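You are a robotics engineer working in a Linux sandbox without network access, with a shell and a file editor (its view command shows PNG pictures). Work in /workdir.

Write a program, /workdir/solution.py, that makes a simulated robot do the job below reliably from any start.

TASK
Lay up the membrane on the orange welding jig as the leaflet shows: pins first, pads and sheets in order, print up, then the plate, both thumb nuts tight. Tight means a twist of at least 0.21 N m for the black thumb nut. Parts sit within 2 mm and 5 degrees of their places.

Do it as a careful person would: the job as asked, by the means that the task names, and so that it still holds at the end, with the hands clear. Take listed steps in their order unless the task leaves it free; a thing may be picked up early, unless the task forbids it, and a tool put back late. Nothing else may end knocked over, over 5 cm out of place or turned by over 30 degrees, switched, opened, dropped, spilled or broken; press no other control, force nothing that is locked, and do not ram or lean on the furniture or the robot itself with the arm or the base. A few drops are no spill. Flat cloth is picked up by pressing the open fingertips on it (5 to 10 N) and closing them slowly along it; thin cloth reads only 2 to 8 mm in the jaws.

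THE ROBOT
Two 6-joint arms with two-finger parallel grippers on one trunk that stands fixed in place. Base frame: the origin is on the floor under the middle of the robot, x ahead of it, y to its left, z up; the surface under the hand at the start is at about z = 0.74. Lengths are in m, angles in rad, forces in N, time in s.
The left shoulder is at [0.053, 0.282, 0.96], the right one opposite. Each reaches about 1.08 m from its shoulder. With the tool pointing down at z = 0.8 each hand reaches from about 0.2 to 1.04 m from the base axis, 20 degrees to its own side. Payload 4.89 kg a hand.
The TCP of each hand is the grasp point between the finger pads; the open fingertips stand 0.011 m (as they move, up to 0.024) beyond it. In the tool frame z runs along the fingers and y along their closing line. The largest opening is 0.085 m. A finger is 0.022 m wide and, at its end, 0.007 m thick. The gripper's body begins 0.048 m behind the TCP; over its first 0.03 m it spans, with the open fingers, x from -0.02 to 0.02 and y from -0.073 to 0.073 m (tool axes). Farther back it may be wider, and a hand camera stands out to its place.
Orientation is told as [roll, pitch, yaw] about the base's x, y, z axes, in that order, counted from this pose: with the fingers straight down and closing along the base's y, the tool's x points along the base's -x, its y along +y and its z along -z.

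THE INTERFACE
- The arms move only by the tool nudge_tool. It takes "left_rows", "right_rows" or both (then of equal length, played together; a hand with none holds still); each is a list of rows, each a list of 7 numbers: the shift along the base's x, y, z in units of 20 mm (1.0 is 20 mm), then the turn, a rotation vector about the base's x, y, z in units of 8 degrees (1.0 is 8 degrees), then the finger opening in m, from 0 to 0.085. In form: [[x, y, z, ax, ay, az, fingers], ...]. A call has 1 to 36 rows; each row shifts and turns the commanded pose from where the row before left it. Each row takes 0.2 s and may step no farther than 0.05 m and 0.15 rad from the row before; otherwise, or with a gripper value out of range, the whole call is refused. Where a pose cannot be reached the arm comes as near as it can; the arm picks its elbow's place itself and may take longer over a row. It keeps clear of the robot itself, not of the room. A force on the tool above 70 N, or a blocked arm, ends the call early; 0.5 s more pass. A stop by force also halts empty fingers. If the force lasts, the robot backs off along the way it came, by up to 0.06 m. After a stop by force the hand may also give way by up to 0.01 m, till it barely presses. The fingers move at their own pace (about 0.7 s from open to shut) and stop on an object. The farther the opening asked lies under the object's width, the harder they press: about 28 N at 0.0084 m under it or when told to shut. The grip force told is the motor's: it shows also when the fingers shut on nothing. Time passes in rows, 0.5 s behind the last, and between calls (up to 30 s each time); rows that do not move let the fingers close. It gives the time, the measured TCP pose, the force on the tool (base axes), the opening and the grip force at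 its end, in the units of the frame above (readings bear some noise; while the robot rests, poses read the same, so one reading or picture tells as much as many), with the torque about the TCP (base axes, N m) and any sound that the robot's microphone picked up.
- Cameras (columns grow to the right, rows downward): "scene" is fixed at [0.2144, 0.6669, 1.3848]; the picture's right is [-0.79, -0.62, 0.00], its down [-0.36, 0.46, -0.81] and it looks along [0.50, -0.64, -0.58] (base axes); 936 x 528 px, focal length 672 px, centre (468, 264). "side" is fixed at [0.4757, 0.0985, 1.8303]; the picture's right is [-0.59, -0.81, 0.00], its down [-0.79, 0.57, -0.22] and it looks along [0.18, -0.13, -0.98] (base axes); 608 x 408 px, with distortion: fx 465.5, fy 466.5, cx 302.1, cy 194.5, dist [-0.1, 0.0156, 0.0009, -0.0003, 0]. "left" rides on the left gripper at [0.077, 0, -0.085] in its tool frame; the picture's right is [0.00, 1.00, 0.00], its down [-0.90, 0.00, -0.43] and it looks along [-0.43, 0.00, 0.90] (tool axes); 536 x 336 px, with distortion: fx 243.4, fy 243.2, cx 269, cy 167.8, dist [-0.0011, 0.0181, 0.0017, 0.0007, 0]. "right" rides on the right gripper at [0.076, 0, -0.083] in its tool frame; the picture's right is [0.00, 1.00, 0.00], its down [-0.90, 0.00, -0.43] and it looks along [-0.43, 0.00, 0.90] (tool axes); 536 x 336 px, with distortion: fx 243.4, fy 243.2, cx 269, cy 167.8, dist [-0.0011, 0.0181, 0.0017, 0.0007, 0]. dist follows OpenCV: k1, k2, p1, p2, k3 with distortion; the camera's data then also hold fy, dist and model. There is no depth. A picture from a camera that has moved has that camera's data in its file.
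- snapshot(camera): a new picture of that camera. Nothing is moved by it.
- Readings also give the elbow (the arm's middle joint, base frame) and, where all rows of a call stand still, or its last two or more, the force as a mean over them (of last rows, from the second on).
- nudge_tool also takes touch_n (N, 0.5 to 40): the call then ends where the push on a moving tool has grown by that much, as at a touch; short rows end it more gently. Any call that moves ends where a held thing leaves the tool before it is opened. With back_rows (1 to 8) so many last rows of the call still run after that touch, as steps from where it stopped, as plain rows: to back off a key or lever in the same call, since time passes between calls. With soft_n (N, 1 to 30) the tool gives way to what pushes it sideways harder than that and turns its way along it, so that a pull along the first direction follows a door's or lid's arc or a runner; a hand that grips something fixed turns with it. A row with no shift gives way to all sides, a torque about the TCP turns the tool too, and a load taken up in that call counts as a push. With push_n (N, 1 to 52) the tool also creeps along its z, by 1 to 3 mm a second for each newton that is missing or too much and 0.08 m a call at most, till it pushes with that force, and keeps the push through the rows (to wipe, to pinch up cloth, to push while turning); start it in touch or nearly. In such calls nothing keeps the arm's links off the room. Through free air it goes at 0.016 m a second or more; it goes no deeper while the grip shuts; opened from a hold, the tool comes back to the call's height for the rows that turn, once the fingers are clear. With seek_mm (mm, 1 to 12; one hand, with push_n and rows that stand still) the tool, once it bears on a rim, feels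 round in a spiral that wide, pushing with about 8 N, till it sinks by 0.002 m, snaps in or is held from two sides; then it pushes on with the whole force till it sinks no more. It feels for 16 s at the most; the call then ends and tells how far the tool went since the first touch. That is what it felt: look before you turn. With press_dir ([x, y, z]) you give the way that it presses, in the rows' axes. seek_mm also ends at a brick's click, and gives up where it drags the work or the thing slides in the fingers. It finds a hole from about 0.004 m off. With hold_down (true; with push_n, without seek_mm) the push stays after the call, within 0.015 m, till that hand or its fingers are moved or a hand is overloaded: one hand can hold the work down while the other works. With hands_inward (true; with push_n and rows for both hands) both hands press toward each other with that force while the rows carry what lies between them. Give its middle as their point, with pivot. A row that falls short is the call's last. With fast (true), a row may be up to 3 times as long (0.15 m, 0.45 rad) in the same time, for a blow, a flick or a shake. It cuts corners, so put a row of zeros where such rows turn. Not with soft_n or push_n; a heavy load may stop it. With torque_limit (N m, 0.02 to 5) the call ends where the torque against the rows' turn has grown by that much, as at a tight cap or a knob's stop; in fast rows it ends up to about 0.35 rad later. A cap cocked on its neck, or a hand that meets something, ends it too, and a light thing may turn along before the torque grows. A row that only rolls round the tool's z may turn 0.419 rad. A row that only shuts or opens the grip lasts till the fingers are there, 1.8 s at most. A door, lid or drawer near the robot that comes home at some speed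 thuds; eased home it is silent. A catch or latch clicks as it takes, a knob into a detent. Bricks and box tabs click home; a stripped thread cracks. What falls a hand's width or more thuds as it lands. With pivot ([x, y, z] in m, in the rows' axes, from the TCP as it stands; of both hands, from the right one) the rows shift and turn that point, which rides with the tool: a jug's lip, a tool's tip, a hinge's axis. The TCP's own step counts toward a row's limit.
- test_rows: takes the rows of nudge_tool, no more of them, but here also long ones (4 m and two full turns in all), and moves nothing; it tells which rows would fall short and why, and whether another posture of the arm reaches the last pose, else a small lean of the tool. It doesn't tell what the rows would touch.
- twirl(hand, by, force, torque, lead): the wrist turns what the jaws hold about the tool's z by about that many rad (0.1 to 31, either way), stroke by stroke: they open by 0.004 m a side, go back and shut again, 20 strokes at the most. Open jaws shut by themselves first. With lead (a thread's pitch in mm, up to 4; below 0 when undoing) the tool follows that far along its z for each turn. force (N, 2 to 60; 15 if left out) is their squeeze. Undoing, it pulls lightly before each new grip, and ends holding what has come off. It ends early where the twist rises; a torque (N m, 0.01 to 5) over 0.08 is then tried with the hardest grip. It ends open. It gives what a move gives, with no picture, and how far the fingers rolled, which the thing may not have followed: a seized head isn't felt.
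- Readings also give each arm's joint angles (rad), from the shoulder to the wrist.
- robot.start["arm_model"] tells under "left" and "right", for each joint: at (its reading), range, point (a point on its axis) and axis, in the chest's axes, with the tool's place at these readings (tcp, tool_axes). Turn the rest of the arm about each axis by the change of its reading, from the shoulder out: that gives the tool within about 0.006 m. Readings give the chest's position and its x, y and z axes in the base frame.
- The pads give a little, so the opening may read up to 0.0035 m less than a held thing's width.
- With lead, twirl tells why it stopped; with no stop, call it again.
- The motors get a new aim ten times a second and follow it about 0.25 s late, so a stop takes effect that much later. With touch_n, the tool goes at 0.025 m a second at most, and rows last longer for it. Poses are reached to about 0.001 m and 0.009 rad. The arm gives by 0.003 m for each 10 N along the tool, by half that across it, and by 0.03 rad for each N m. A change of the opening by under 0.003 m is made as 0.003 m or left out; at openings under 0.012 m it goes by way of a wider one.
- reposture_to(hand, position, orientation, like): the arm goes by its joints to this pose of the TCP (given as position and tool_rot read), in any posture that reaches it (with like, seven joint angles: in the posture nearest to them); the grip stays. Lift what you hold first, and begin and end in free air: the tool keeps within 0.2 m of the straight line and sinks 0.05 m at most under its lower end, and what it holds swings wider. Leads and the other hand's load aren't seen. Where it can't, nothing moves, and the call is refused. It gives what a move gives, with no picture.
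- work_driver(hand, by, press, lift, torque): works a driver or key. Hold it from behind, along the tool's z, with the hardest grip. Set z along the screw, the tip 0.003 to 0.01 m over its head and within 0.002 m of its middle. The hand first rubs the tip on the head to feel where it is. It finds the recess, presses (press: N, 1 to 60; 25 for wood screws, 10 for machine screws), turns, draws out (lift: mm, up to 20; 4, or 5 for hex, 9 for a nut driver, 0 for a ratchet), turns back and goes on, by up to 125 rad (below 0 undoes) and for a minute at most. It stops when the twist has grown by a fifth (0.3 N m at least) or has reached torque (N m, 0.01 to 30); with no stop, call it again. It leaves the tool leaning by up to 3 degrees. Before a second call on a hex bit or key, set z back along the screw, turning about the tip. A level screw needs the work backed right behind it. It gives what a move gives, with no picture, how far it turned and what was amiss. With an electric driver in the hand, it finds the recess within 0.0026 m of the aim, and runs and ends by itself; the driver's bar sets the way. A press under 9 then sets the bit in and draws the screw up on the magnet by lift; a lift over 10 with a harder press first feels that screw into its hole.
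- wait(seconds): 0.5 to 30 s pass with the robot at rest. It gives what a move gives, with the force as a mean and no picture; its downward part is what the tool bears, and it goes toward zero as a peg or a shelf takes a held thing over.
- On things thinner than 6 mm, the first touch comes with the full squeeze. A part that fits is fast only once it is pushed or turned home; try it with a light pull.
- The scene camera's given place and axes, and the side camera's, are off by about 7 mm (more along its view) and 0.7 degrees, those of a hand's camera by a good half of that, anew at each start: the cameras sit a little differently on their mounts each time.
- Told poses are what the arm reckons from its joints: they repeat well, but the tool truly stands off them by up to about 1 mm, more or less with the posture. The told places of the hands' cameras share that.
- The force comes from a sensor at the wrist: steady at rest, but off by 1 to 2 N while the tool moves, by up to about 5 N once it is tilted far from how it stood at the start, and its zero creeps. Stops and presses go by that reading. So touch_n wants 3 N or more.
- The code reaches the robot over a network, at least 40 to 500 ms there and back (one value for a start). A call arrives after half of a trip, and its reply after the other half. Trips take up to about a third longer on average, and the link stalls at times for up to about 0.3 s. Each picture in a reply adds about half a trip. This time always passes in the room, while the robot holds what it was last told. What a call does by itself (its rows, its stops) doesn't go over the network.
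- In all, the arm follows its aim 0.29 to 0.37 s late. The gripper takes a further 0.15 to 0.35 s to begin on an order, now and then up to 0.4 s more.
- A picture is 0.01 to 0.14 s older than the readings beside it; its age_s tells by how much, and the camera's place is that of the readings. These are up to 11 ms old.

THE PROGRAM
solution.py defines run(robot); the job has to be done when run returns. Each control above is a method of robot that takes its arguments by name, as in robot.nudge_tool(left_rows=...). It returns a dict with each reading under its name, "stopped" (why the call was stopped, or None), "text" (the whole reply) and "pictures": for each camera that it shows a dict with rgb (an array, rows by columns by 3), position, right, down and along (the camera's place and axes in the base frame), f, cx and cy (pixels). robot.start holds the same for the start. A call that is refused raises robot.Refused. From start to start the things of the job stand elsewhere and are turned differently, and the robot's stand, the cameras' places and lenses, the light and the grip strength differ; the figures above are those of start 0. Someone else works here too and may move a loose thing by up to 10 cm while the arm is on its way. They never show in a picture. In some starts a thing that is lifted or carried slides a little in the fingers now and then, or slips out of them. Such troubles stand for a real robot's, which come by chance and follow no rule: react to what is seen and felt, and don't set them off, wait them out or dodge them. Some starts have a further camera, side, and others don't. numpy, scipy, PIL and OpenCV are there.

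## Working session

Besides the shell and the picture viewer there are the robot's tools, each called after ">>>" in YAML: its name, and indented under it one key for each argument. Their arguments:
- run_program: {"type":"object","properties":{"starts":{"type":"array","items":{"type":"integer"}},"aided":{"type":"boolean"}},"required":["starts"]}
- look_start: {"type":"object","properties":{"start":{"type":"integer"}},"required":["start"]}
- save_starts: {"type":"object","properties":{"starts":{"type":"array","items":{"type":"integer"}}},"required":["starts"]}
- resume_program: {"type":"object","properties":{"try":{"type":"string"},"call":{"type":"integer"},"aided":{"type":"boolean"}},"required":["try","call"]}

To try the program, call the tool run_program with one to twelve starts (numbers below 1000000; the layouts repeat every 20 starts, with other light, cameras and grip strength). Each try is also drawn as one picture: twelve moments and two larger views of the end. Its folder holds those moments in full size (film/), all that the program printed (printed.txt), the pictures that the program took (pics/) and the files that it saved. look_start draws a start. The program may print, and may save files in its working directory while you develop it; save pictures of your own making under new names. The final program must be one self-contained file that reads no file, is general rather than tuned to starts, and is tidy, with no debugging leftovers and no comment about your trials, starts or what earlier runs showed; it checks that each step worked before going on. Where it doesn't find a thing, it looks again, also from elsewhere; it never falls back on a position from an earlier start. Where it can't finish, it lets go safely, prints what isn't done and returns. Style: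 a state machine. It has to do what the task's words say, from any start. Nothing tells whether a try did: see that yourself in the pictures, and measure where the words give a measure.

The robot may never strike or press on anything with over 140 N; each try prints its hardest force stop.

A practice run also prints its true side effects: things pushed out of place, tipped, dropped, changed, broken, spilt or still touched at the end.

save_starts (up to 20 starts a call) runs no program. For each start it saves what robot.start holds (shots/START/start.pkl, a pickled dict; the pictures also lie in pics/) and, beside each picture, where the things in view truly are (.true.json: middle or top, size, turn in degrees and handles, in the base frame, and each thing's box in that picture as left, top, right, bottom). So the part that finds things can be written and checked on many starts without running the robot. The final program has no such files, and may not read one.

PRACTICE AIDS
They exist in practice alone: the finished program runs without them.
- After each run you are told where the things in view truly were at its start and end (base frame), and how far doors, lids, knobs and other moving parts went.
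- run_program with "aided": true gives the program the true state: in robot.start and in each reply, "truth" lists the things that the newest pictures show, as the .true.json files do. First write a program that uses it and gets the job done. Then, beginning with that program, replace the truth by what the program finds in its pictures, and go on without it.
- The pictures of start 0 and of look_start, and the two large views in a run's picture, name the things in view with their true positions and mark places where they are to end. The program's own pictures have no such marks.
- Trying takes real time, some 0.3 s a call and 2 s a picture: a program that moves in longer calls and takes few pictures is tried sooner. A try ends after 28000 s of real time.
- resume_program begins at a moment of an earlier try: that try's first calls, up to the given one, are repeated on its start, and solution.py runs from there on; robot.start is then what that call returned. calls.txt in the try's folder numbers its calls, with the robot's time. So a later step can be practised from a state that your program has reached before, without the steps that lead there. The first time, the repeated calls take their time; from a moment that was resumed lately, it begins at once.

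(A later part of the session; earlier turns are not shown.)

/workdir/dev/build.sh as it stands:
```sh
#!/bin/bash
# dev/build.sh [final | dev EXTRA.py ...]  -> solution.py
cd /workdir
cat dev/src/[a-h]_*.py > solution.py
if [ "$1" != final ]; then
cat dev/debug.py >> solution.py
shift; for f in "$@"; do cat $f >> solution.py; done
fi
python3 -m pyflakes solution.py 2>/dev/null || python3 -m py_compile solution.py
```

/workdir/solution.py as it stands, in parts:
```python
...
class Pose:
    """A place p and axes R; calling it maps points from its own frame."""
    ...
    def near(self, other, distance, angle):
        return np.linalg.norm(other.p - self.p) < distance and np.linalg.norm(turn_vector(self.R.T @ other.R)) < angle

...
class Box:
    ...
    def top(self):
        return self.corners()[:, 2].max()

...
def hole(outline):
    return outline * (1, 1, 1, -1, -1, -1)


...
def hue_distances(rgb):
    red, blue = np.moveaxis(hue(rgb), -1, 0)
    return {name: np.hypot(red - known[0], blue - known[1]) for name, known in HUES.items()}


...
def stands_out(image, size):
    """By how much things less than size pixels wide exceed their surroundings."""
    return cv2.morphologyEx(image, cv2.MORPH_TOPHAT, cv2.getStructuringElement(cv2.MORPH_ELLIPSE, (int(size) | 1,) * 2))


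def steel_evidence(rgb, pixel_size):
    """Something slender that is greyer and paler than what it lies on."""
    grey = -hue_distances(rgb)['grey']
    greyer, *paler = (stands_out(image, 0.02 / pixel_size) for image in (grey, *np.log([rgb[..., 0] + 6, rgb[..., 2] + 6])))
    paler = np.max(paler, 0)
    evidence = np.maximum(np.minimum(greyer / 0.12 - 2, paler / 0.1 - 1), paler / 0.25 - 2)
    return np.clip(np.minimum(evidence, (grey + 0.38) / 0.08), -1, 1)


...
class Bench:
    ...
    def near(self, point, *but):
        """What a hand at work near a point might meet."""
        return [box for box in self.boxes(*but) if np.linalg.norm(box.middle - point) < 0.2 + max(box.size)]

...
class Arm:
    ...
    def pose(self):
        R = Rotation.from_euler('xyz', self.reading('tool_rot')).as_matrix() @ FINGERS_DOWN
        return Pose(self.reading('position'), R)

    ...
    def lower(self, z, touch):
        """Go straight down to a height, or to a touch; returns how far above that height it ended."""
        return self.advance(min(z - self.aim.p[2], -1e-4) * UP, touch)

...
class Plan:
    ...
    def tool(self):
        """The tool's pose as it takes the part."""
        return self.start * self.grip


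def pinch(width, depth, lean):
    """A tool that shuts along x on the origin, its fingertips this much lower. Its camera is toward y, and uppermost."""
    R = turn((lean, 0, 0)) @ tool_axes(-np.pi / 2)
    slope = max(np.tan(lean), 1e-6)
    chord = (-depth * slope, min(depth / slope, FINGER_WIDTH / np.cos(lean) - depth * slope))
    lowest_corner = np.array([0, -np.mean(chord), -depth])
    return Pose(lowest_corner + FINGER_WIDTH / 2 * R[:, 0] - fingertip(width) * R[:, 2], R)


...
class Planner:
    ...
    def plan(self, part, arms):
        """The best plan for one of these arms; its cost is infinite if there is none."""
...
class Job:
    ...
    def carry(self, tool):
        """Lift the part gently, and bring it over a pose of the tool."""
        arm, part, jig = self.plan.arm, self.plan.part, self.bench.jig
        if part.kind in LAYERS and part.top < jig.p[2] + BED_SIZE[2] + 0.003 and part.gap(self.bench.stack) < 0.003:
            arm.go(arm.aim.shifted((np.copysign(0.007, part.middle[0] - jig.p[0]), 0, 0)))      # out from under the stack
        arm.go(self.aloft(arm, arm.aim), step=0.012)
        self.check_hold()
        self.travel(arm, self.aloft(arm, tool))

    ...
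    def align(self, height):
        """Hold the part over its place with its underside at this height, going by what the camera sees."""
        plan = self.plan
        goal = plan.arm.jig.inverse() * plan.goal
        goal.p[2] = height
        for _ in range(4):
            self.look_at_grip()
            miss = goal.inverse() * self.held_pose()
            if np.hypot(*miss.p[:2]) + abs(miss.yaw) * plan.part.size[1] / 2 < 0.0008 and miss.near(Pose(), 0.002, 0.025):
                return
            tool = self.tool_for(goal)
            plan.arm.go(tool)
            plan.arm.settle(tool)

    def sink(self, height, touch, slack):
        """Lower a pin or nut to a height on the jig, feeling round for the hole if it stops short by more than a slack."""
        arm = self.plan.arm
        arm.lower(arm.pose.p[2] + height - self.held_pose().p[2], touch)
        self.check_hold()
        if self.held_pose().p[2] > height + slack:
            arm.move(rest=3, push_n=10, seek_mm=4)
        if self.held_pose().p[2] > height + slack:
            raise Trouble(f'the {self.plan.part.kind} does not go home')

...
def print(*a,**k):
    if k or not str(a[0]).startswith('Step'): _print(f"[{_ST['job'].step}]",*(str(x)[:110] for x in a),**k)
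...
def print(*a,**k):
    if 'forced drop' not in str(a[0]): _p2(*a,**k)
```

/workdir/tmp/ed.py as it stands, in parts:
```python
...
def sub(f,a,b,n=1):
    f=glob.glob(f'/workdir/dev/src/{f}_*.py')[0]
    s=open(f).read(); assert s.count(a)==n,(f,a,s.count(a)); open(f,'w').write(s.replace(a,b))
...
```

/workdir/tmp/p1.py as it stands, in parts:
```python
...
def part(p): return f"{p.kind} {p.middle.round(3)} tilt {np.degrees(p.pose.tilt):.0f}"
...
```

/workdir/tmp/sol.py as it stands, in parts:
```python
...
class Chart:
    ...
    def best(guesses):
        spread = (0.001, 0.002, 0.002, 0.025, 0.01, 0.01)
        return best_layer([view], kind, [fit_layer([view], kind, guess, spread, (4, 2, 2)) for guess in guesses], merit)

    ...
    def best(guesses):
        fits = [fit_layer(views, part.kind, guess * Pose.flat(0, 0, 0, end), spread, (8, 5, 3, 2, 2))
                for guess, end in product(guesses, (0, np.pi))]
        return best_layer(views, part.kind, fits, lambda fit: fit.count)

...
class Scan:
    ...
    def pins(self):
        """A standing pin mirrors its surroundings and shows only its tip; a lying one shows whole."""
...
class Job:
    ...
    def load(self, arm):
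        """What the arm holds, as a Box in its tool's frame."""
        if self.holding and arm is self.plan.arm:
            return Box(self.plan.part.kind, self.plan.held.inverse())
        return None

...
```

View /workdir/tmp/lf.png

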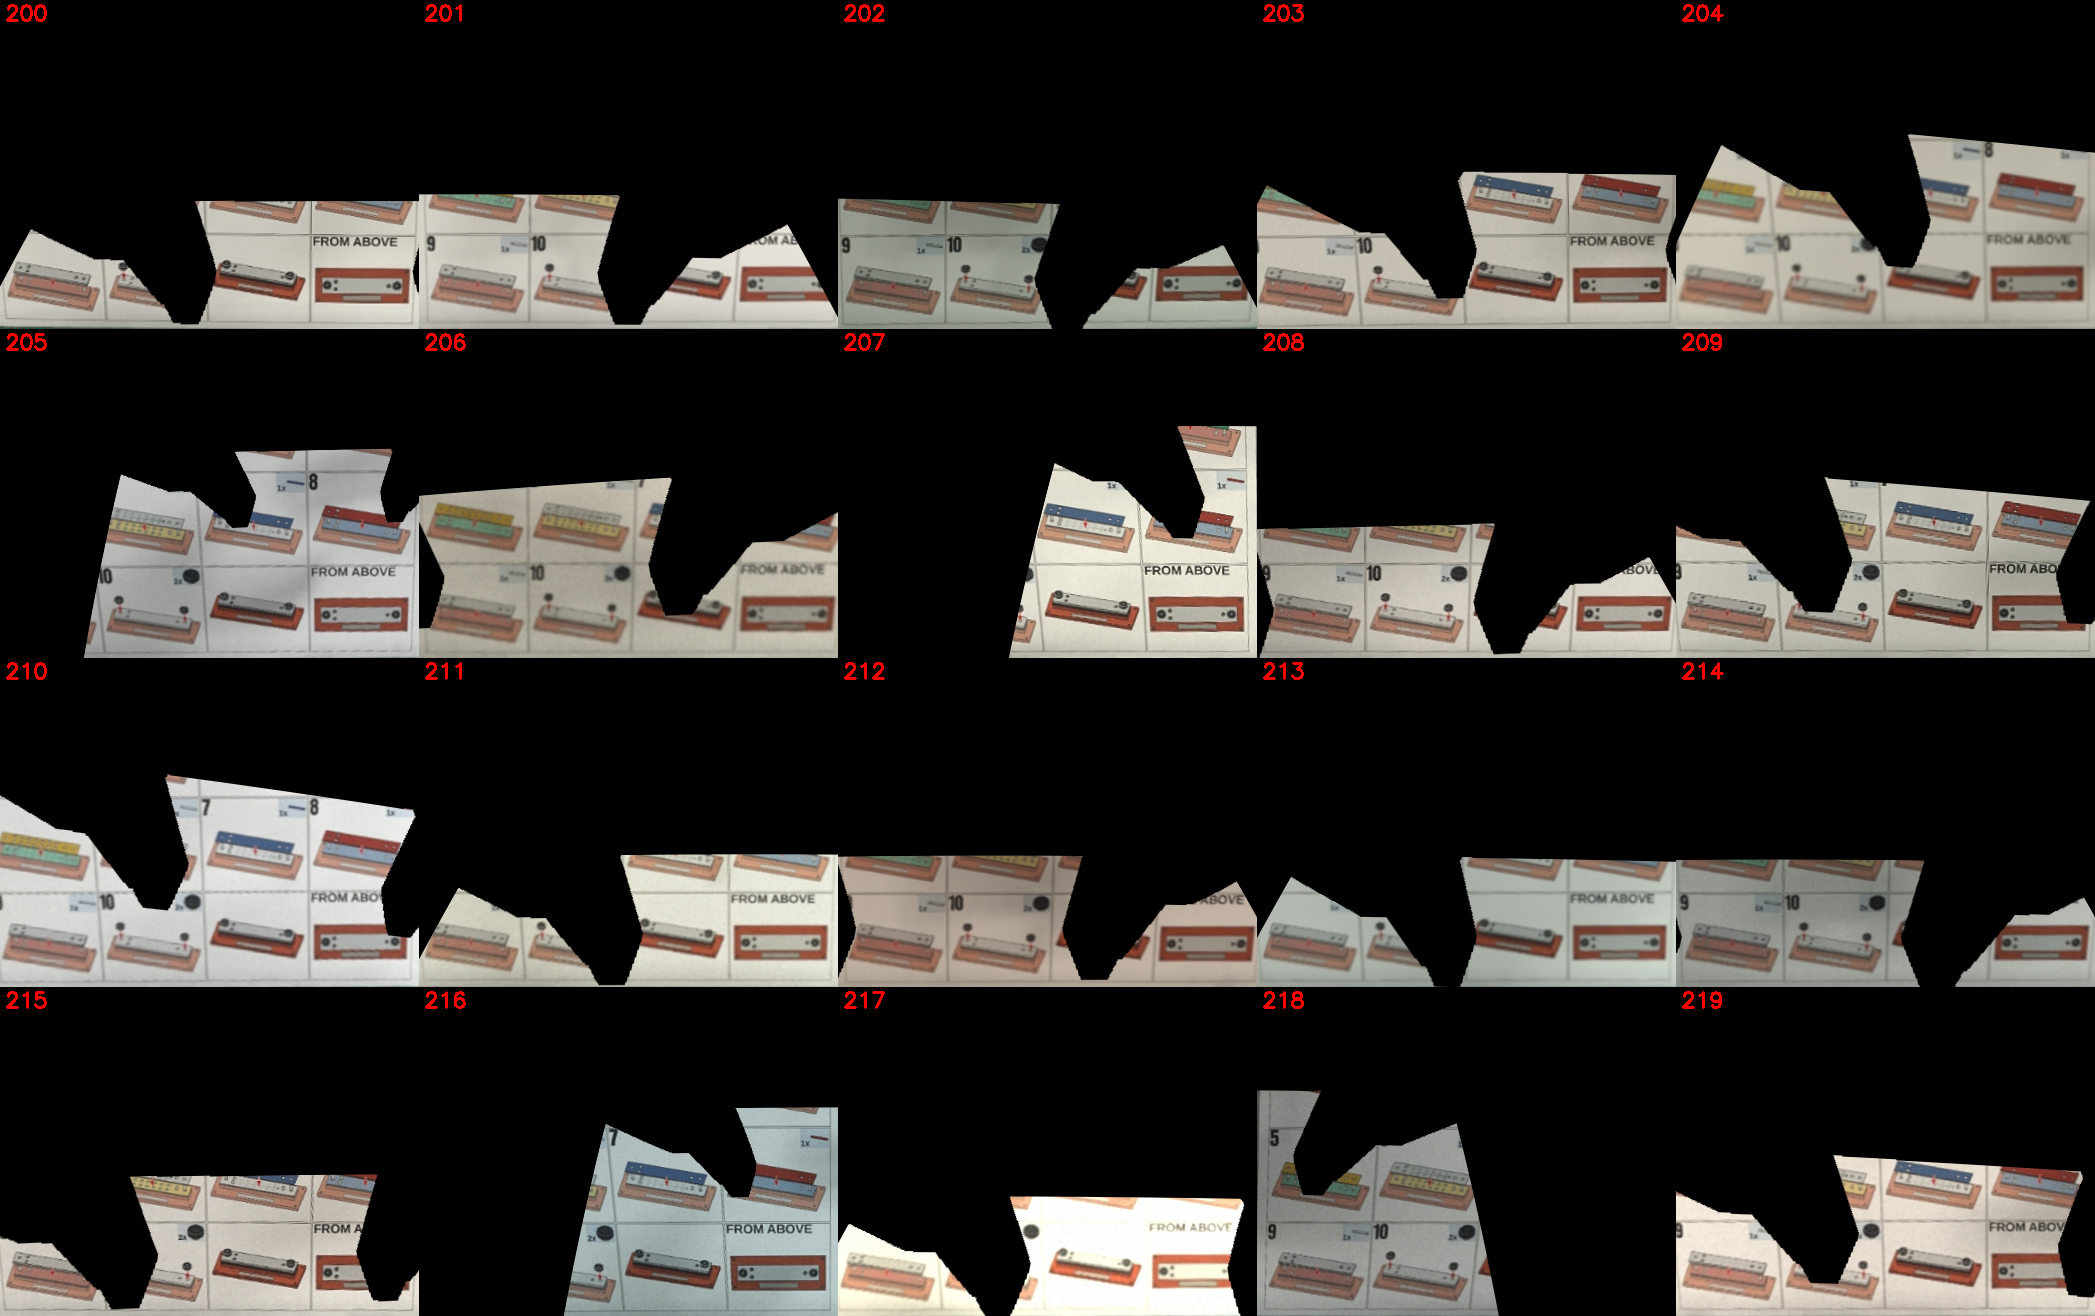

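```bash
cd /workdir && cp -r dev/src dev/src_v7 && cat tmp/ed.py && cat > tmp/ed50.py <<'E'
from ed import *
sub('d',"""    grey = -hue_distances(rgb)['grey']
    greyer, *paler = (stands_out(image, 0.02 / pixel_size) for image in (grey, *np.log([rgb[..., 0] + 6, rgb[..., 2] + 6])))
    paler = np.max(paler, 0)
""","""    grey = -hue_distances(rgb)['grey']
    greyer = stands_out(grey, 0.02 / pixel_size)
    paler = np.max([stands_out(np.log(rgb[..., k] + 6), 0.02 / pixel_size) for k in (0, 2)], 0)
""")
sub('g','''"""A tool that shuts along x on the origin, its fingertips this much lower. Its camera is toward y, and uppermost."""''',
 '''"""A tool that shuts along x on the origin, its fingertips this much lower; its camera is toward y and on top."""''')
sub('h',"""        \"\"\"Lift the part gently, and bring it over a pose of the tool.\"\"\"
""","""        \"\"\"Lift the part gently, drawing it out from under the stack if need be, and bring it over a tool pose.\"\"\"
""")
sub('h',"0, 0)))      # out from under the stack","0, 0)))")
sub('h',"""            if np.hypot(*miss.p[:2]) + abs(miss.yaw) * plan.part.size[1] / 2 < 0.0008 and miss.near(Pose(), 0.002, 0.025):
""","""            aside = np.hypot(*miss.p[:2]) + abs(miss.yaw) * plan.part.size[1] / 2
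            if aside < 0.0008 and miss.near(Pose(), 0.002, 0.025):
""")
sub('h','''"""Lower a pin or nut to a height on the jig, feeling round for the hole if it stops short by more than a slack."""''',
 '''"""Lower a pin or nut to a height on the jig; if it stops more than a slack short, feel round for the hole."""''')
E
cd tmp && ./py ed50.py; cd ..; awk 'length>120{print FILENAME":"FNR": "length}' dev/src/*.py; dev/build.sh final; wc solution.py; grep -n -i -E "truth|debug|open\(|pickle|start [0-9]|trial|TODO" solution.py; python3 - <<'E'
import ast,re
src=open('/workdir/solution.py').read(); t=ast.parse(src)
names=[n.name for n in ast.walk(t) if isinstance(n,(ast.FunctionDef,ast.ClassDef))]
for n in t.body:
    if isinstance(n,ast.Assign):
        for x in ast.walk(n.targets[0]):
            if isinstance(x,ast.Name): names.append(x.id)
    if isinstance(n,(ast.Import,ast.ImportFrom)): names+=[a.asname or a.name for a in n.names]
print('unused:',[n for n in set(names) if len(re.findall(r'\b'+n+r'\b',src))<2])
E
```

```text
import glob
def sub(f,a,b,n=1):
    f=glob.glob(f'/workdir/dev/src/{f}_*.py')[0]
    s=open(f).read(); assert s.count(a)==n,(f,a,s.count(a)); open(f,'w').write(s.replace(a,b))
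def block(f,a,z,b):
    f=glob.glob(f'/workdir/dev/src/{f}_*.py')[0]
    s=open(f).read(); assert s.count(a)==1,(f,a,s.count(a)); i=s.index(a); j=s.index(z,i+1) if z else len(s); open(f,'w').write(s[:i]+b+s[j:])
 2056 12242 99163 solution.py
unused: ['__call__', '__mul__', '__post_init__']
```

>>> run_program:
  starts: [230,231,232,233,234,235,236,237,238,239]

```text
start 230: the program ran to its end; ended at 1244 s after 457 calls; force stops 0; side effects: none; picture: runs/035_start230/film.png
truly, at the start (base frame, m): silicone pad middle [0.832, 0.414, 0.769], turned -89.0 degrees; green circuit sheet middle [0.914, -0.178, 0.768], turned -91.0 degrees; yellow spacer sheet middle [0.914, 0.41, 0.768], turned -89.0 degrees; white circuit sheet middle [0.75, -0.176, 0.768], turned -91.0 degrees; blue face sheet middle [0.75, 0.412, 0.768], turned -89.0 degrees; silicone pad middle [0.832, -0.18, 0.769], turned -91.0 degrees; pressure plate middle [0.94, 0.135, 0.744], turned -90.0 degrees; register pin middle [0.843, 0.203, 0.745], turned 92.0 degrees; register pin middle [0.831, 0.169, 0.754], turned -4.0 degrees; register pin middle [0.837, 0.055, 0.754], turned 57.0 degrees; black thumb nut middle [0.872, 0.232, 0.749], turned 83.0 degrees; black thumb nut middle [0.842, -0.003, 0.749], turned 75.0 degrees; keycap middle [0.767, 0.62, 0.751], turned -85.0 degrees; keycap middle [0.814, 0.622, 0.751], turned -91.0 degrees
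truly, at the end (base frame, m): silicone pad middle [0.77, 0.118, 0.769], turned -90.0 degrees; green circuit sheet middle [0.771, 0.118, 0.771], turned -90.0 degrees; yellow spacer sheet middle [0.77, 0.118, 0.772], turned -90.0 degrees; white circuit sheet middle [0.77, 0.117, 0.773], turned -90.0 degrees; blue face sheet middle [0.771, 0.118, 0.774], turned -90.0 degrees; silicone pad middle [0.771, 0.117, 0.776], turned -90.0 degrees; pressure plate middle [0.771, 0.118, 0.782], turned -90.0 degrees; register pin middle [0.758, 0.199, 0.771], turned -62.0 degrees; register pin middle [0.782, 0.199, 0.77], turned -34.0 degrees; register pin middle [0.77, 0.035, 0.771], turned 8.0 degrees; black thumb nut middle [0.77, 0.225, 0.794], turned -22.0 degrees; black thumb nut middle [0.77, 0.009, 0.794], turned 139.0 degrees; keycap middle [0.767, 0.62, 0.751], turned -85.0 degrees; keycap middle [0.765, 0.674, 0.751], turned -91.0 degrees; keycap middle [0.765, 0.724, 0.751], turned -93.0 degrees; keycap middle [0.814, 0.622, 0.751], turned -91.0 degrees
Step 1 is done: pin
Step 2 is done: pin
set_down: the left arm was stopped in row 14 (left hand): the held thing left the tool; the commanded pose is now the measured one
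Step 3 is done: pin
Step 4 is done: pad
Step 5 is done: green
Step 6 is done: yellow
Step 7 is done: white
Step 8 is done: blue
Step 9 is done: pad
Step 10 is done: plate
Step 11 is done: nut
Step 12 is done: nut

start 231: the program ran to its end; ended at 1063 s after 412 calls; force stops 0; side effects: none; picture: runs/035_start231/film.png
truly, at the start (base frame, m): silicone pad middle [0.682, 0.264, 0.769], turned -89.0 degrees; green circuit sheet middle [0.764, -0.328, 0.768], turned -91.0 degrees; yellow spacer sheet middle [0.764, 0.26, 0.768], turned -89.0 degrees; white circuit sheet middle [0.6, -0.326, 0.768], turned -91.0 degrees; blue face sheet middle [0.6, 0.262, 0.768], turned -89.0 degrees; silicone pad middle [0.682, -0.33, 0.769], turned -91.0 degrees; pressure plate middle [0.819, -0.046, 0.744], turned -89.0 degrees; register pin middle [0.707, -0.005, 0.754], turned 176.0 degrees; register pin middle [0.73, -0.033, 0.758], turned -90.0 degrees; register pin middle [0.728, -0.171, 0.754], turned 133.0 degrees; black thumb nut middle [0.745, 0.064, 0.749], turned 159.0 degrees; black thumb nut middle [0.86, -0.262, 0.749], turned -48.0 degrees; keycap middle [0.617, 0.47, 0.751], turned -85.0 degrees; keycap middle [0.664, 0.472, 0.751], turned -91.0 degrees; keycap middle [0.715, 0.473, 0.751], turned -88.0 degrees; keycap middle [0.615, 0.524, 0.751], turned -91.0 degrees
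truly, at the end (base frame, m): silicone pad middle [0.62, -0.032, 0.769], turned -90.0 degrees; green circuit sheet middle [0.62, -0.032, 0.771], turned -90.0 degrees; yellow spacer sheet middle [0.62, -0.033, 0.772], turned -90.0 degrees; white circuit sheet middle [0.62, -0.033, 0.773], turned -90.0 degrees; blue face sheet middle [0.62, -0.033, 0.774], turned -90.0 degrees; silicone pad middle [0.62, -0.033, 0.776], turned -90.0 degrees; pressure plate middle [0.619, -0.032, 0.782], turned -90.0 degrees; register pin middle [0.608, 0.049, 0.77], turned -134.0 degrees; register pin middle [0.632, 0.049, 0.77], turned -110.0 degrees; register pin middle [0.62, -0.114, 0.77], turned -126.0 degrees; black thumb nut middle [0.62, 0.075, 0.794], turned -157.0 degrees; black thumb nut middle [0.62, -0.141, 0.794], turned -48.0 degrees; keycap middle [0.617, 0.47, 0.751], turned -85.0 degrees; keycap middle [0.615, 0.524, 0.751], turned -91.0 degrees; keycap middle [0.615, 0.574, 0.751], turned -93.0 degrees; keycap middle [0.664, 0.472, 0.751], turned -91.0 degrees
Step 1 is done: pin
Step 2 is done: pin
Step 3 is done: pin
Step 4 is done: pad
Step 5 is done: green
Step 6 is done: yellow
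Step 7 is done: white
Step 8 is done: blue
Step 9 is done: pad
Step 10 is done: plate
Step 11 is done: nut
Step 12 is done: nut

start 232: the program ran to its end; ended at 1110 s after 426 calls; force stops 0; side effects: none; picture: runs/035_start232/film.png
truly, at the start (base frame, m): silicone pad middle [0.682, 0.314, 0.769], turned -89.0 degrees; green circuit sheet middle [0.764, -0.278, 0.768], turned -91.0 degrees; yellow spacer sheet middle [0.764, 0.31, 0.768], turned -89.0 degrees; white circuit sheet middle [0.6, -0.276, 0.768], turned -91.0 degrees; blue face sheet middle [0.6, 0.312, 0.768], turned -89.0 degrees; silicone pad middle [0.682, -0.28, 0.769], turned -91.0 degrees; pressure plate middle [0.8, 0.025, 0.744], turned -97.0 degrees; register pin middle [0.431, 0.272, 0.754], turned -3.0 degrees; register pin middle [0.73, 0.017, 0.758], turned -90.0 degrees; register pin middle [0.844, -0.155, 0.754], turned 142.0 degrees; black thumb nut middle [0.488, 0.147, 0.749], turned 98.0 degrees; black thumb nut middle [0.856, -0.26, 0.749], turned -121.0 degrees; keycap middle [0.715, 0.523, 0.751], turned -88.0 degrees; keycap middle [0.664, 0.522, 0.751], turned -91.0 degrees; keycap middle [0.763, 0.521, 0.751], turned -88.0 degrees; leaflet middle [0.964, 0.017, 0.873], turned -90.0 degrees
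truly, at the end (base frame, m): silicone pad middle [0.62, 0.018, 0.776], turned -90.0 degrees; green circuit sheet middle [0.62, 0.017, 0.771], turned -90.0 degrees; yellow spacer sheet middle [0.62, 0.018, 0.772], turned -90.0 degrees; white circuit sheet middle [0.619, 0.017, 0.773], turned -90.0 degrees; blue face sheet middle [0.62, 0.018, 0.774], turned -90.0 degrees; silicone pad middle [0.619, 0.017, 0.769], turned -90.0 degrees; pressure plate middle [0.62, 0.018, 0.782], turned -90.0 degrees; register pin middle [0.608, 0.099, 0.77], turned 34.0 degrees; register pin middle [0.632, 0.099, 0.77], turned -101.0 degrees; register pin middle [0.62, -0.065, 0.77], turned -145.0 degrees; black thumb nut middle [0.62, 0.125, 0.794], turned 139.0 degrees; black thumb nut middle [0.62, -0.091, 0.794], turned -69.0 degrees; keycap middle [0.617, 0.52, 0.751], turned -85.0 degrees; keycap middle [0.615, 0.574, 0.751], turned -91.0 degrees; keycap middle [0.664, 0.522, 0.751], turned -91.0 degrees; keycap middle [0.615, 0.624, 0.751], turned -93.0 degrees
Step 1 is done: pin
Step 2 is done: pin
Step 3 is done: pin
carry_layer: the left arm was stopped in row 3 (left hand): the held thing left the tool; the commanded pose is now the measured one
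Step 4 is done: pad
Step 5 is done: green
Step 6 is done: yellow
Step 7 is done: white
Step 8 is done: blue
Step 9 is done: pad
Step 10 is done: plate
Step 11 is done: nut
Step 12 is done: nut

start 233: the program ran to its end; ended at 1012 s after 379 calls; force stops 0; side effects: none; picture: runs/035_start233/film.png
truly, at the start (base frame, m): silicone pad middle [0.732, 0.414, 0.769], turned -89.0 degrees; green circuit sheet middle [0.814, -0.178, 0.768], turned -91.0 degrees; yellow spacer sheet middle [0.814, 0.41, 0.768], turned -89.0 degrees; white circuit sheet middle [0.65, -0.176, 0.768], turned -91.0 degrees; blue face sheet middle [0.65, 0.412, 0.768], turned -89.0 degrees; silicone pad middle [0.732, -0.18, 0.769], turned -91.0 degrees; pressure plate middle [0.85, 0.093, 0.744], turned -89.0 degrees; register pin middle [0.499, 0.307, 0.754], turned 111.0 degrees; register pin middle [0.78, 0.117, 0.758], turned -90.0 degrees; register pin middle [0.511, -0.07, 0.754], turned -85.0 degrees; black thumb nut middle [0.566, 0.258, 0.749], turned -86.0 degrees; black thumb nut middle [0.539, -0.184, 0.749], turned 33.0 degrees
truly, at the end (base frame, m): silicone pad middle [0.671, 0.117, 0.776], turned -90.0 degrees; green circuit sheet middle [0.67, 0.117, 0.771], turned -90.0 degrees; yellow spacer sheet middle [0.67, 0.118, 0.772], turned -90.0 degrees; white circuit sheet middle [0.67, 0.117, 0.773], turned -90.0 degrees; blue face sheet middle [0.67, 0.118, 0.774], turned -90.0 degrees; silicone pad middle [0.67, 0.117, 0.769], turned -90.0 degrees; pressure plate middle [0.67, 0.117, 0.782], turned -90.0 degrees; black thumb nut middle [0.67, 0.225, 0.794], turned 166.0 degrees; black thumb nut middle [0.67, 0.009, 0.794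], turned 82.0 degrees; keycap middle [0.667, 0.62, 0.751], turned -85.0 degrees; keycap middle [0.714, 0.622, 0.751], turned -91.0 degrees; keycap middle [0.665, 0.724, 0.751], turned -93.0 degrees; keycap middle [0.765, 0.623, 0.751], turned -88.0 degrees; keycap middle [0.666, 0.773, 0.751], turned -90.0 degrees; keycap tray middle [0.74, 0.697, 0.745], turned -90.0 degrees; keycap middle [0.763, 0.671, 0.751], turned -87.0 degrees
Step 1 is done: pin
Step 2 is done: pin
Step 3 is done: pin
Step 4 is done: pad
Step 5 is done: green
Step 6 is done: yellow
Step 7 is done: white
Step 8 is done: blue
Step 9 is done: pad
Step 10 is done: plate
Step 11 is done: nut
Step 12 is done: nut

start 234: the program ran to its end; ended at 1087 s after 370 calls; force stops 0; side effects: none; picture: runs/035_start234/film.png
truly, at the start (base frame, m): silicone pad middle [0.732, 0.264, 0.769], turned -89.0 degrees; green circuit sheet middle [0.814, -0.328, 0.768], turned -91.0 degrees; yellow spacer sheet middle [0.814, 0.26, 0.768], turned -89.0 degrees; white circuit sheet middle [0.65, -0.326, 0.768], turned -91.0 degrees; blue face sheet middle [0.65, 0.262, 0.768], turned -89.0 degrees; silicone pad middle [0.732, -0.33, 0.769], turned -91.0 degrees; pressure plate middle [0.856, -0.101, 0.744], turned -89.0 degrees; register pin middle [0.855, 0.053, 0.754], turned 121.0 degrees; register pin middle [0.78, -0.033, 0.758], turned -90.0 degrees; register pin middle [0.789, -0.153, 0.754], turned 159.0 degrees; black thumb nut middle [0.931, 0.215, 0.749], turned 44.0 degrees; black thumb nut middle [0.909, -0.324, 0.749], turned -80.0 degrees
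truly, at the end (base frame, m): silicone pad middle [0.67, -0.033, 0.769], turned -90.0 degrees; green circuit sheet middle [0.67, -0.033, 0.771], turned -90.0 degrees; yellow spacer sheet middle [0.67, -0.033, 0.772], turned -90.0 degrees; white circuit sheet middle [0.669, -0.033, 0.773], turned -90.0 degrees; blue face sheet middle [0.67, -0.033, 0.774], turned -90.0 degrees; silicone pad middle [0.67, -0.033, 0.776], turned -90.0 degrees; pressure plate middle [0.67, -0.033, 0.782], turned -90.0 degrees; register pin middle [0.658, 0.05, 0.77], turned 132.0 degrees; register pin middle [0.682, 0.049, 0.77], turned -30.0 degrees; register pin middle [0.67, -0.115, 0.77], turned -131.0 degrees; black thumb nut middle [0.67, 0.075, 0.794], turned -4.0 degrees; black thumb nut middle [0.67, -0.141, 0.794], turned -10.0 degrees; keycap middle [0.667, 0.47, 0.751], turned -85.0 degrees; keycap middle [0.665, 0.524, 0.751], turned -91.0 degrees; keycap middle [0.714, 0.472, 0.751], turned -91.0 degrees; keycap middle [0.716, 0.523, 0.751], turned -94.0 degrees
Step 1 is done: pin
Step 2 is done: pin
Step 3 is done: pin
Step 4 is done: pad
Step 5 is done: green
Step 6 is done: yellow
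Step 7 is done: white
Step 8 is done: blue
Step 9 is done: pad
Step 10 is done: plate
Step 11 is done: nut
Step 12 is done: nut

start 235: the program ran to its end; ended at 1564 s after 698 calls; force stops 0; side effects: none; picture: runs/035_start235/film.png
truly, at the start (base frame, m): silicone pad middle [0.782, 0.364, 0.769], turned -89.0 degrees; green circuit sheet middle [0.864, -0.228, 0.768], turned -91.0 degrees; yellow spacer sheet middle [0.864, 0.36, 0.768], turned -89.0 degrees; white circuit sheet middle [0.7, -0.226, 0.768], turned -91.0 degrees; blue face sheet middle [0.7, 0.362, 0.768], turned -89.0 degrees; silicone pad middle [0.782, -0.23, 0.769], turned -91.0 degrees; pressure plate middle [0.892, 0.069, 0.744], turned -88.0 degrees; register pin middle [0.657, 0.196, 0.754], turned -70.0 degrees; register pin middle [0.83, 0.067, 0.758], turned -90.0 degrees; register pin middle [0.645, -0.098, 0.754], turned -112.0 degrees; black thumb nut middle [0.959, 0.379, 0.749], turned -171.0 degrees; black thumb nut middle [0.584, -0.021, 0.749], turned -18.0 degrees
truly, at the end (base frame, m): silicone pad middle [0.72, 0.067, 0.769], turned -90.0 degrees; green circuit sheet middle [0.72, 0.067, 0.771], turned -90.0 degrees; yellow spacer sheet middle [0.72, 0.067, 0.772], turned -90.0 degrees; white circuit sheet middle [0.72, 0.068, 0.773], turned -90.0 degrees; blue face sheet middle [0.72, 0.068, 0.774], turned -90.0 degrees; silicone pad middle [0.72, 0.067, 0.776], turned -90.0 degrees; pressure plate middle [0.72, 0.067, 0.782], turned -90.0 degrees; black thumb nut middle [0.72, 0.175, 0.794], turned -4.0 degrees; black thumb nut middle [0.72, -0.041, 0.794], turned -86.0 degrees; keycap middle [0.717, 0.57, 0.751], turned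 -85.0 degrees; keycap middle [0.715, 0.624, 0.751], turned -91.0 degrees; keycap middle [0.715, 0.674, 0.751], turned -93.0 degrees; keycap middle [0.764, 0.572, 0.751], turned -91.0 degrees; keycap middle [0.766, 0.623, 0.751], turned -94.0 degrees; keycap middle [0.716, 0.723, 0.751], turned -90.0 degrees; keycap middle [0.763, 0.671, 0.751], turned -85.0 degrees
Step 1 is done: pin
insert_pin: the left arm was stopped in row 4 (left hand): the held thing left the tool; the commanded pose is now the measured one
pick: the pin is not in the jaws
set_down: the left arm was stopped in row 9 (left hand): the held thing left the tool; the commanded pose is now the measured one
insert_pin: the right arm was stopped in row 8 (right hand): the held thing left the tool; the commanded pose is now the measured one
Step 2 is done: pin
Step 3 is done: pin
Step 4 is done: pad
Step 5 is done: green
Step 6 is done: yellow
Step 7 is done: white
Step 8 is done: blue
carry_layer: the right arm was stopped in row 5 (right hand): the held thing left the tool; the commanded pose is now the measured one
Step 9 is done: pad
Step 10 is done: plate
Step 11 is done: nut
start_nut: the left arm was stopped in row 8 (left hand): the held thing left the tool; the commanded pose is now the measured one
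inspect: the nut is not where it seemed to be
Step 12 is done: nut

start 236: the program ran to its end; ended at 1098 s after 400 calls; force stops 0; side effects: none; picture: runs/035_start236/film.png
truly, at the start (base frame, m): silicone pad middle [0.732, 0.414, 0.769], turned -89.0 degrees; green circuit sheet middle [0.814, -0.178, 0.768], turned -91.0 degrees; yellow spacer sheet middle [0.814, 0.41, 0.768], turned -89.0 degrees; white circuit sheet middle [0.65, -0.176, 0.768], turned -91.0 degrees; blue face sheet middle [0.65, 0.412, 0.768], turned -89.0 degrees; silicone pad middle [0.732, -0.18, 0.769], turned -91.0 degrees; pressure plate middle [0.86, 0.106, 0.744], turned -86.0 degrees; register pin middle [0.775, 0.205, 0.754], turned 169.0 degrees; register pin middle [0.78, 0.117, 0.758], turned -90.0 degrees; register pin middle [0.78, 0.075, 0.758], turned -90.0 degrees; black thumb nut middle [0.732, 0.459, 0.749], turned 87.0 degrees; black thumb nut middle [0.786, 0.014, 0.749], turned -79.0 degrees; keycap middle [0.667, 0.62, 0.751], turned -85.0 degrees; keycap middle [0.714, 0.622, 0.751], turned -91.0 degrees; keycap middle [0.765, 0.623, 0.751], turned -88.0 degrees; keycap middle [0.665, 0.674, 0.751], turned -91.0 degrees
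truly, at the end (base frame, m): silicone pad middle [0.67, 0.117, 0.776], turned -90.0 degrees; green circuit sheet middle [0.67, 0.117, 0.771], turned -90.0 degrees; yellow spacer sheet middle [0.67, 0.117, 0.772], turned -90.0 degrees; white circuit sheet middle [0.67, 0.117, 0.773], turned -90.0 degrees; blue face sheet middle [0.67, 0.117, 0.774], turned -90.0 degrees; silicone pad middle [0.67, 0.117, 0.769], turned -90.0 degrees; pressure plate middle [0.67, 0.118, 0.782], turned -90.0 degrees; black thumb nut middle [0.67, 0.225, 0.794], turned -119.0 degrees; black thumb nut middle [0.67, 0.009, 0.794], turned -145.0 degrees; keycap middle [0.667, 0.62, 0.751], turned -85.0 degrees; keycap middle [0.665, 0.674, 0.751], turned -91.0 degrees; keycap middle [0.714, 0.622, 0.751], turned -91.0 degrees; keycap middle [0.665, 0.724, 0.751], turned -93.0 degrees; keycap middle [0.716, 0.673, 0.751], turned -94.0 degrees; keycap middle [0.713, 0.721, 0.751], turned -85.0 degrees; keycap middle [0.765, 0.623, 0.751], turned -88.0 degrees
Step 1 is done: pin
Step 2 is done: pin
Step 3 is done: pin
Step 4 is done: pad
Step 5 is done: green
Step 6 is done: yellow
Step 7 is done: white
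Step 8 is done: blue
Step 9 is done: pad
Step 10 is done: plate
Step 11 is done: nut
choose: no nut is in sight
Step 12 is done: nut

start 237: the program ran to its end; ended at 981 s after 363 calls; force stops 0; side effects: none; picture: runs/035_start237/film.png
truly, at the start (base frame, m): silicone pad middle [0.682, 0.264, 0.769], turned -89.0 degrees; green circuit sheet middle [0.764, -0.328, 0.768], turned -91.0 degrees; yellow spacer sheet middle [0.764, 0.26, 0.768], turned -89.0 degrees; white circuit sheet middle [0.6, -0.326, 0.768], turned -91.0 degrees; blue face sheet middle [0.6, 0.262, 0.768], turned -89.0 degrees; silicone pad middle [0.682, -0.33, 0.769], turned -91.0 degrees; pressure plate middle [0.804, -0.035, 0.744], turned -93.0 degrees; register pin middle [0.73, 0.009, 0.758], turned -90.0 degrees; register pin middle [0.73, -0.033, 0.758], turned -90.0 degrees; register pin middle [0.73, -0.075, 0.758], turned -90.0 degrees; black thumb nut middle [0.715, 0.055, 0.749], turned -72.0 degrees; black thumb nut middle [0.495, -0.226, 0.749], turned 2.0 degrees; keycap middle [0.617, 0.47, 0.751], turned -85.0 degrees; keycap middle [0.664, 0.472, 0.751], turned -91.0 degrees; keycap middle [0.715, 0.473, 0.751], turned -88.0 degrees; keycap middle [0.615, 0.524, 0.751], turned -91.0 degrees
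truly, at the end (base frame, m): silicone pad middle [0.619, -0.032, 0.776], turned -90.0 degrees; green circuit sheet middle [0.62, -0.033, 0.771], turned -90.0 degrees; yellow spacer sheet middle [0.62, -0.033, 0.772], turned -90.0 degrees; white circuit sheet middle [0.62, -0.033, 0.773], turned -90.0 degrees; blue face sheet middle [0.62, -0.032, 0.774], turned -90.0 degrees; silicone pad middle [0.62, -0.033, 0.769], turned -90.0 degrees; pressure plate middle [0.62, -0.032, 0.782], turned -90.0 degrees; register pin middle [0.608, 0.049, 0.77], turned -100.0 degrees; black thumb nut middle [0.62, 0.075, 0.794], turned -131.0 degrees; black thumb nut middle [0.62, -0.141, 0.794], turned 64.0 degrees; keycap middle [0.617, 0.47, 0.751], turned -85.0 degrees; keycap middle [0.615, 0.524, 0.751], turned -91.0 degrees; keycap middle [0.615, 0.574, 0.751], turned -93.0 degrees; keycap middle [0.664, 0.472, 0.751], turned -91.0 degrees; keycap middle [0.616, 0.623, 0.751], turned -90.0 degrees; keycap middle [0.663, 0.571, 0.751], turned -85.0 degrees
Step 1 is done: pin
Step 2 is done: pin
Step 3 is done: pin
Step 4 is done: pad
Step 5 is done: green
Step 6 is done: yellow
Step 7 is done: white
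Step 8 is done: blue
Step 9 is done: pad
Step 10 is done: plate
Step 11 is done: nut
Step 12 is done: nut

start 238: the program ran to its end; ended at 1091 s after 440 calls; force stops 0; side effects: none; picture: runs/035_start238/film.png
truly, at the start (base frame, m): silicone pad middle [0.732, 0.414, 0.769], turned -89.0 degrees; green circuit sheet middle [0.814, -0.178, 0.768], turned -91.0 degrees; yellow spacer sheet middle [0.814, 0.41, 0.768], turned -89.0 degrees; white circuit sheet middle [0.65, -0.176, 0.768], turned -91.0 degrees; blue face sheet middle [0.65, 0.412, 0.768], turned -89.0 degrees; silicone pad middle [0.732, -0.18, 0.769], turned -91.0 degrees; pressure plate middle [0.861, 0.122, 0.744], turned -87.0 degrees; register pin middle [0.772, 0.189, 0.754], turned 138.0 degrees; register pin middle [0.78, 0.117, 0.758], turned -90.0 degrees; register pin middle [0.791, 0.024, 0.754], turned 57.0 degrees; black thumb nut middle [0.478, 0.325, 0.749], turned 109.0 degrees; black thumb nut middle [0.892, -0.106, 0.749], turned -78.0 degrees; keycap middle [0.667, 0.62, 0.751], turned -85.0 degrees; keycap middle [0.714, 0.622, 0.751], turned -91.0 degrees; keycap middle [0.765, 0.623, 0.751], turned -88.0 degrees; keycap middle [0.665, 0.674, 0.751], turned -91.0 degrees
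truly, at the end (base frame, m): silicone pad middle [0.67, 0.118, 0.769], turned -90.0 degrees; green circuit sheet middle [0.67, 0.117, 0.771], turned -90.0 degrees; yellow spacer sheet middle [0.67, 0.117, 0.772], turned -90.0 degrees; white circuit sheet middle [0.67, 0.117, 0.773], turned -90.0 degrees; blue face sheet middle [0.671, 0.118, 0.774], turned -90.0 degrees; silicone pad middle [0.671, 0.117, 0.776], turned -90.0 degrees; pressure plate middle [0.671, 0.117, 0.782], turned -90.0 degrees; register pin middle [0.658, 0.199, 0.77], turned 158.0 degrees; register pin middle [0.682, 0.199, 0.77], turned -119.0 degrees; register pin middle [0.67, 0.035, 0.77], turned 120.0 degrees; black thumb nut middle [0.67, 0.225, 0.794], turned -9.0 degrees; black thumb nut middle [0.67, 0.009, 0.794], turned -22.0 degrees; keycap middle [0.667, 0.62, 0.751], turned -85.0 degrees; keycap middle [0.665, 0.674, 0.751], turned -91.0 degrees; keycap middle [0.714, 0.622, 0.751], turned -91.0 degrees; keycap middle [0.665, 0.724, 0.751], turned -93.0 degrees
Step 1 is done: pin
Step 2 is done: pin
Step 3 is done: pin
Step 4 is done: pad
carry_layer: the right arm was stopped in row 9 (right hand): the held thing left the tool; the commanded pose is now the measured one
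Step 5 is done: green
Step 6 is done: yellow
Step 7 is done: white
Step 8 is done: blue
Step 9 is done: pad
Step 10 is done: plate
Step 11 is done: nut
Step 12 is done: nut

start 239: the program ran to its end; ended at 1182 s after 450 calls; force stops 0; side effects: none; picture: runs/035_start239/film.png
truly, at the start (base frame, m): silicone pad middle [0.782, 0.414, 0.769], turned -89.0 degrees; green circuit sheet middle [0.864, -0.178, 0.768], turned -91.0 degrees; yellow spacer sheet middle [0.864, 0.41, 0.768], turned -89.0 degrees; white circuit sheet middle [0.7, -0.176, 0.768], turned -91.0 degrees; blue face sheet middle [0.7, 0.412, 0.768], turned -89.0 degrees; silicone pad middle [0.782, -0.18, 0.769], turned -91.0 degrees; pressure plate middle [0.92, 0.135, 0.744], turned -92.0 degrees; register pin middle [0.82, 0.252, 0.754], turned 161.0 degrees; register pin middle [0.83, 0.117, 0.758], turned -90.0 degrees; register pin middle [0.785, 0.092, 0.754], turned 122.0 degrees; black thumb nut middle [0.935, 0.308, 0.749], turned 92.0 degrees; black thumb nut middle [0.84, 0.015, 0.749], turned -103.0 degrees
truly, at the end (base frame, m): silicone pad middle [0.72, 0.118, 0.769], turned -90.0 degrees; green circuit sheet middle [0.72, 0.117, 0.771], turned -90.0 degrees; yellow spacer sheet middle [0.72, 0.118, 0.772], turned -90.0 degrees; white circuit sheet middle [0.72, 0.118, 0.773], turned -90.0 degrees; blue face sheet middle [0.72, 0.117, 0.774], turned -90.0 degrees; silicone pad middle [0.72, 0.117, 0.776], turned -90.0 degrees; pressure plate middle [0.72, 0.117, 0.782], turned -90.0 degrees; black thumb nut middle [0.72, 0.226, 0.794], turned -11.0 degrees; black thumb nut middle [0.72, 0.01, 0.794], turned 84.0 degrees; keycap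 middle [0.717, 0.621, 0.751], turned -85.0 degrees; keycap middle [0.715, 0.674, 0.751], turned -91.0 degrees; keycap middle [0.764, 0.622, 0.751], turned -91.0 degrees; keycap middle [0.715, 0.724, 0.751], turned -93.0 degrees; keycap middle [0.766, 0.673, 0.751], turned -94.0 degrees; keycap middle [0.716, 0.773, 0.751], turned -90.0 degrees; keycap middle [0.763, 0.721, 0.751], turned -85.0 degrees
Step 1 is done: pin
Step 2 is done: pin
Step 3 is done: pin
Step 4 is done: pad
Step 5 is done: green
Step 6 is done: yellow
Step 7 is done: white
Step 8 is done: blue
carry_layer: the right arm was stopped in row 3 (right hand): the held thing left the tool; the commanded pose is now the measured one
Step 9 is done: pad
Step 10 is done: plate
pick: the nut is not in the jaws
Step 11 is done: nut
Step 12 is done: nut
```

```bash
cd /workdir && cp solution.py dev/solution_035.py && tail -30 runs/035_start235/calls.txt | cut -c1-200; ls runs/035_start235/film; ls runs/035_start235/pics | tail -12
```

```text
669 1350.5 s nudge_tool
670 1352.6 s nudge_tool
671 1357.0 s nudge_tool
672 1360.7 s nudge_tool
673 1360.8 s snapshot
674 1363.0 s nudge_tool
675 1363.1 s snapshot
676 1364.2 s nudge_tool
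677 1364.3 s snapshot
678 1366.3 s nudge_tool
679 1367.7 s nudge_tool
680 1370.5 s nudge_tool
681 1373.0 s nudge_tool
682 1375.4 s nudge_tool
683 1378.5 s nudge_tool
684 1378.5 s snapshot
685 1379.7 s nudge_tool
686 1380.8 s nudge_tool
687 1380.9 s snapshot
688 1382.3 s nudge_tool
689 1386.3 s nudge_tool
690 1450.8 s twirl
691 1514.0 s twirl
692 1551.0 s twirl
693 1552.7 s nudge_tool
694 1554.0 s nudge_tool
695 1556.1 s nudge_tool
696 1559.7 s nudge_tool
697 1560.8 s nudge_tool
698 1564.1 s nudge_tool
00_0s.png
01_40s.png
02_74s.png
03_164s.png
04_239s.png
05_340s.png
06_533s.png
07_732s.png
08_950s.png
09_1156s.png
10_1357s.png
11_1564s.png
714_right.json
714_right.png
728_left.json
728_left.png
730_left.json
730_left.png
732_left.json
732_left.png
739_left.json
739_left.png
742_left.json
742_left.png
```

View /workdir/runs/035_start235/film.png

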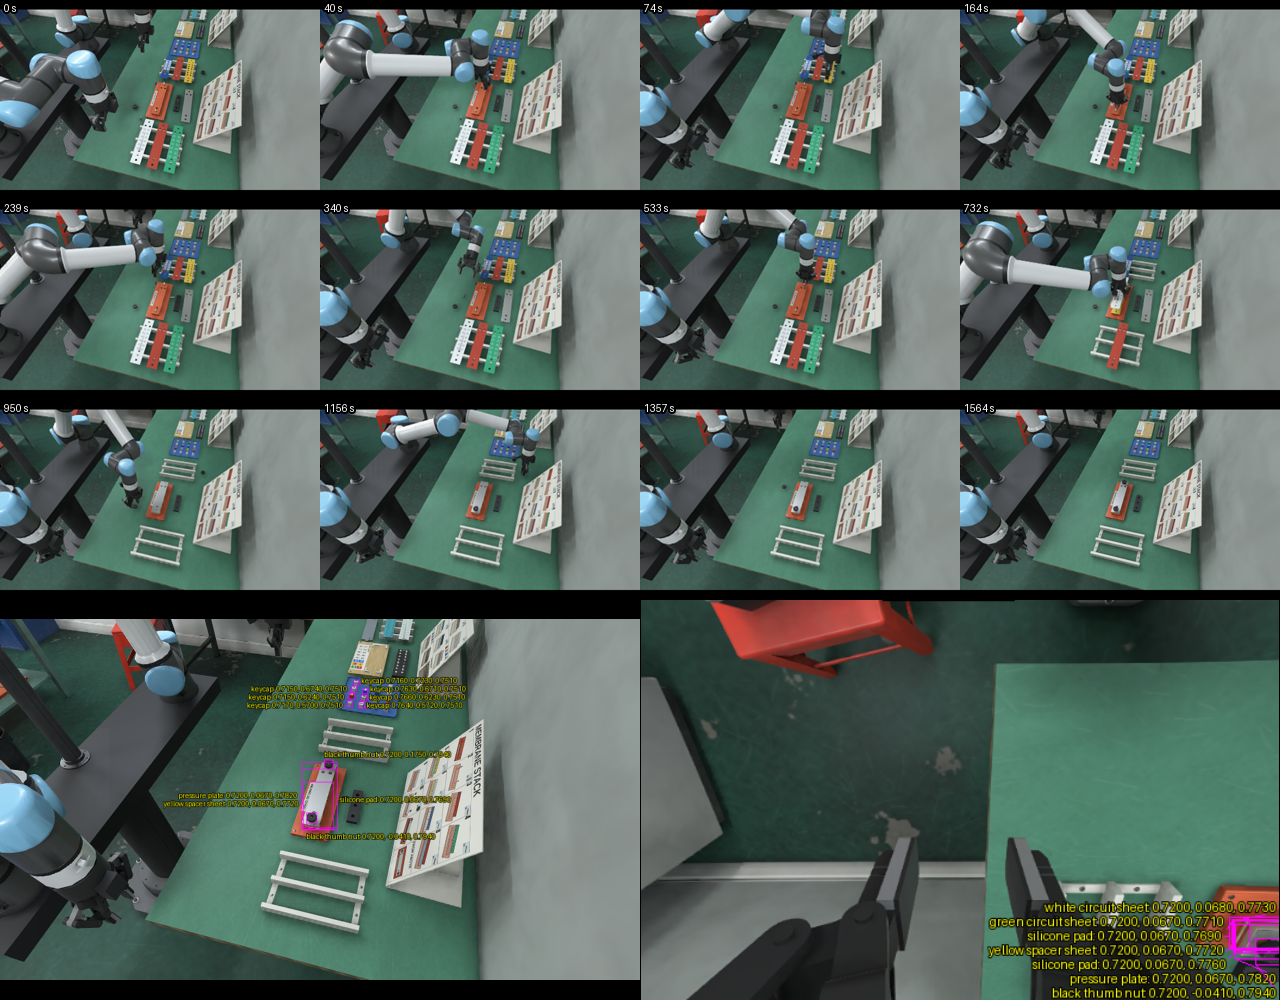

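```bash
cd /workdir && cat runs/035_start235/pics/742_left.json | head -c 900; echo; cat > tmp/pins.py <<'E'
# tmp/pins.py RUN : crops of the three pins from the last hand pictures that show them well
import sys,glob,json,re,numpy as np,cv2
JX={0:(.72,.017),1:(.57,.017)}
tiles=[]
for d in sorted(glob.glob(f'/workdir/runs/{sys.argv[1]}_start*')):
    s=int(d.split('start')[-1]); T=json.load(open(f'/workdir/shots/{s%20}/pics/000_scene.true.json'))['things']
    g=[t for t in T if 'green' in t['name']][0]['centre']; J=np.array([g[0]-0.144,g[1]+0.295,0])
    row=[]
    for y in (0.082,-0.082):
        P=J+(0,y,0.785); best=None
        files=sorted(glob.glob(d+'/pics/*_left.json')+glob.glob(d+'/pics/*_right.json'),key=lambda f:int(f.split('/')[-1].split('_')[0]))
        for k,f in enumerate(files[::-1]):
            c=json.load(open(f)); R=np.array([c['right'],c['down'],c['along']]); q=R@(P-c['position'])
            if q[2]<0.05: continue
            u=np.array([c['cx'],c['cy']])+c['f']*q[:2]/q[2]
            if 40<u[0]<496 and 100<u[1]<300 and q[2]<0.2: best=(f,u,q[2]); break
        if best is None: row.append(np.zeros((200,260,3),np.uint8)); continue
        im=cv2.imread(best[0][:-4]+'png'); k=best[2]*22
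        M=np.array([[k,0,130-k*best[1][0]],[0,k,100-k*best[1][1]]]); t=cv2.warpAffine(im,M,(260,200),flags=cv2.INTER_CUBIC)
        cv2.putText(t,f"{s} {best[0].split('/')[-1][:-5]}",(3,15),0,0.5,(0,255,255),1); row.append(t)
    tiles.append(np.hstack(row))
while len(tiles)%3: tiles.append(tiles[0]*0)
cv2.imwrite('/workdir/tmp/pins.png',np.vstack([np.hstack(tiles[i:i+3]) for i in range(0,len(tiles),3)]))
E
tmp/py tmp/pins.py 035
```

```text
{"position": [0.7176, 0.2516, 0.9163], "right": [1.0, 0.0047, 0.0029], "down": [0.003, -0.9034, 0.4288], "along": [0.0046, -0.4288, -0.9034], "f": 243.4, "cx": 269.0, "cy": 167.8, "fy": 243.2, "dist": [-0.0011, 0.0181, 0.0017, 0.0007, 0], "model": "radial", "age_s": 0.027}
```

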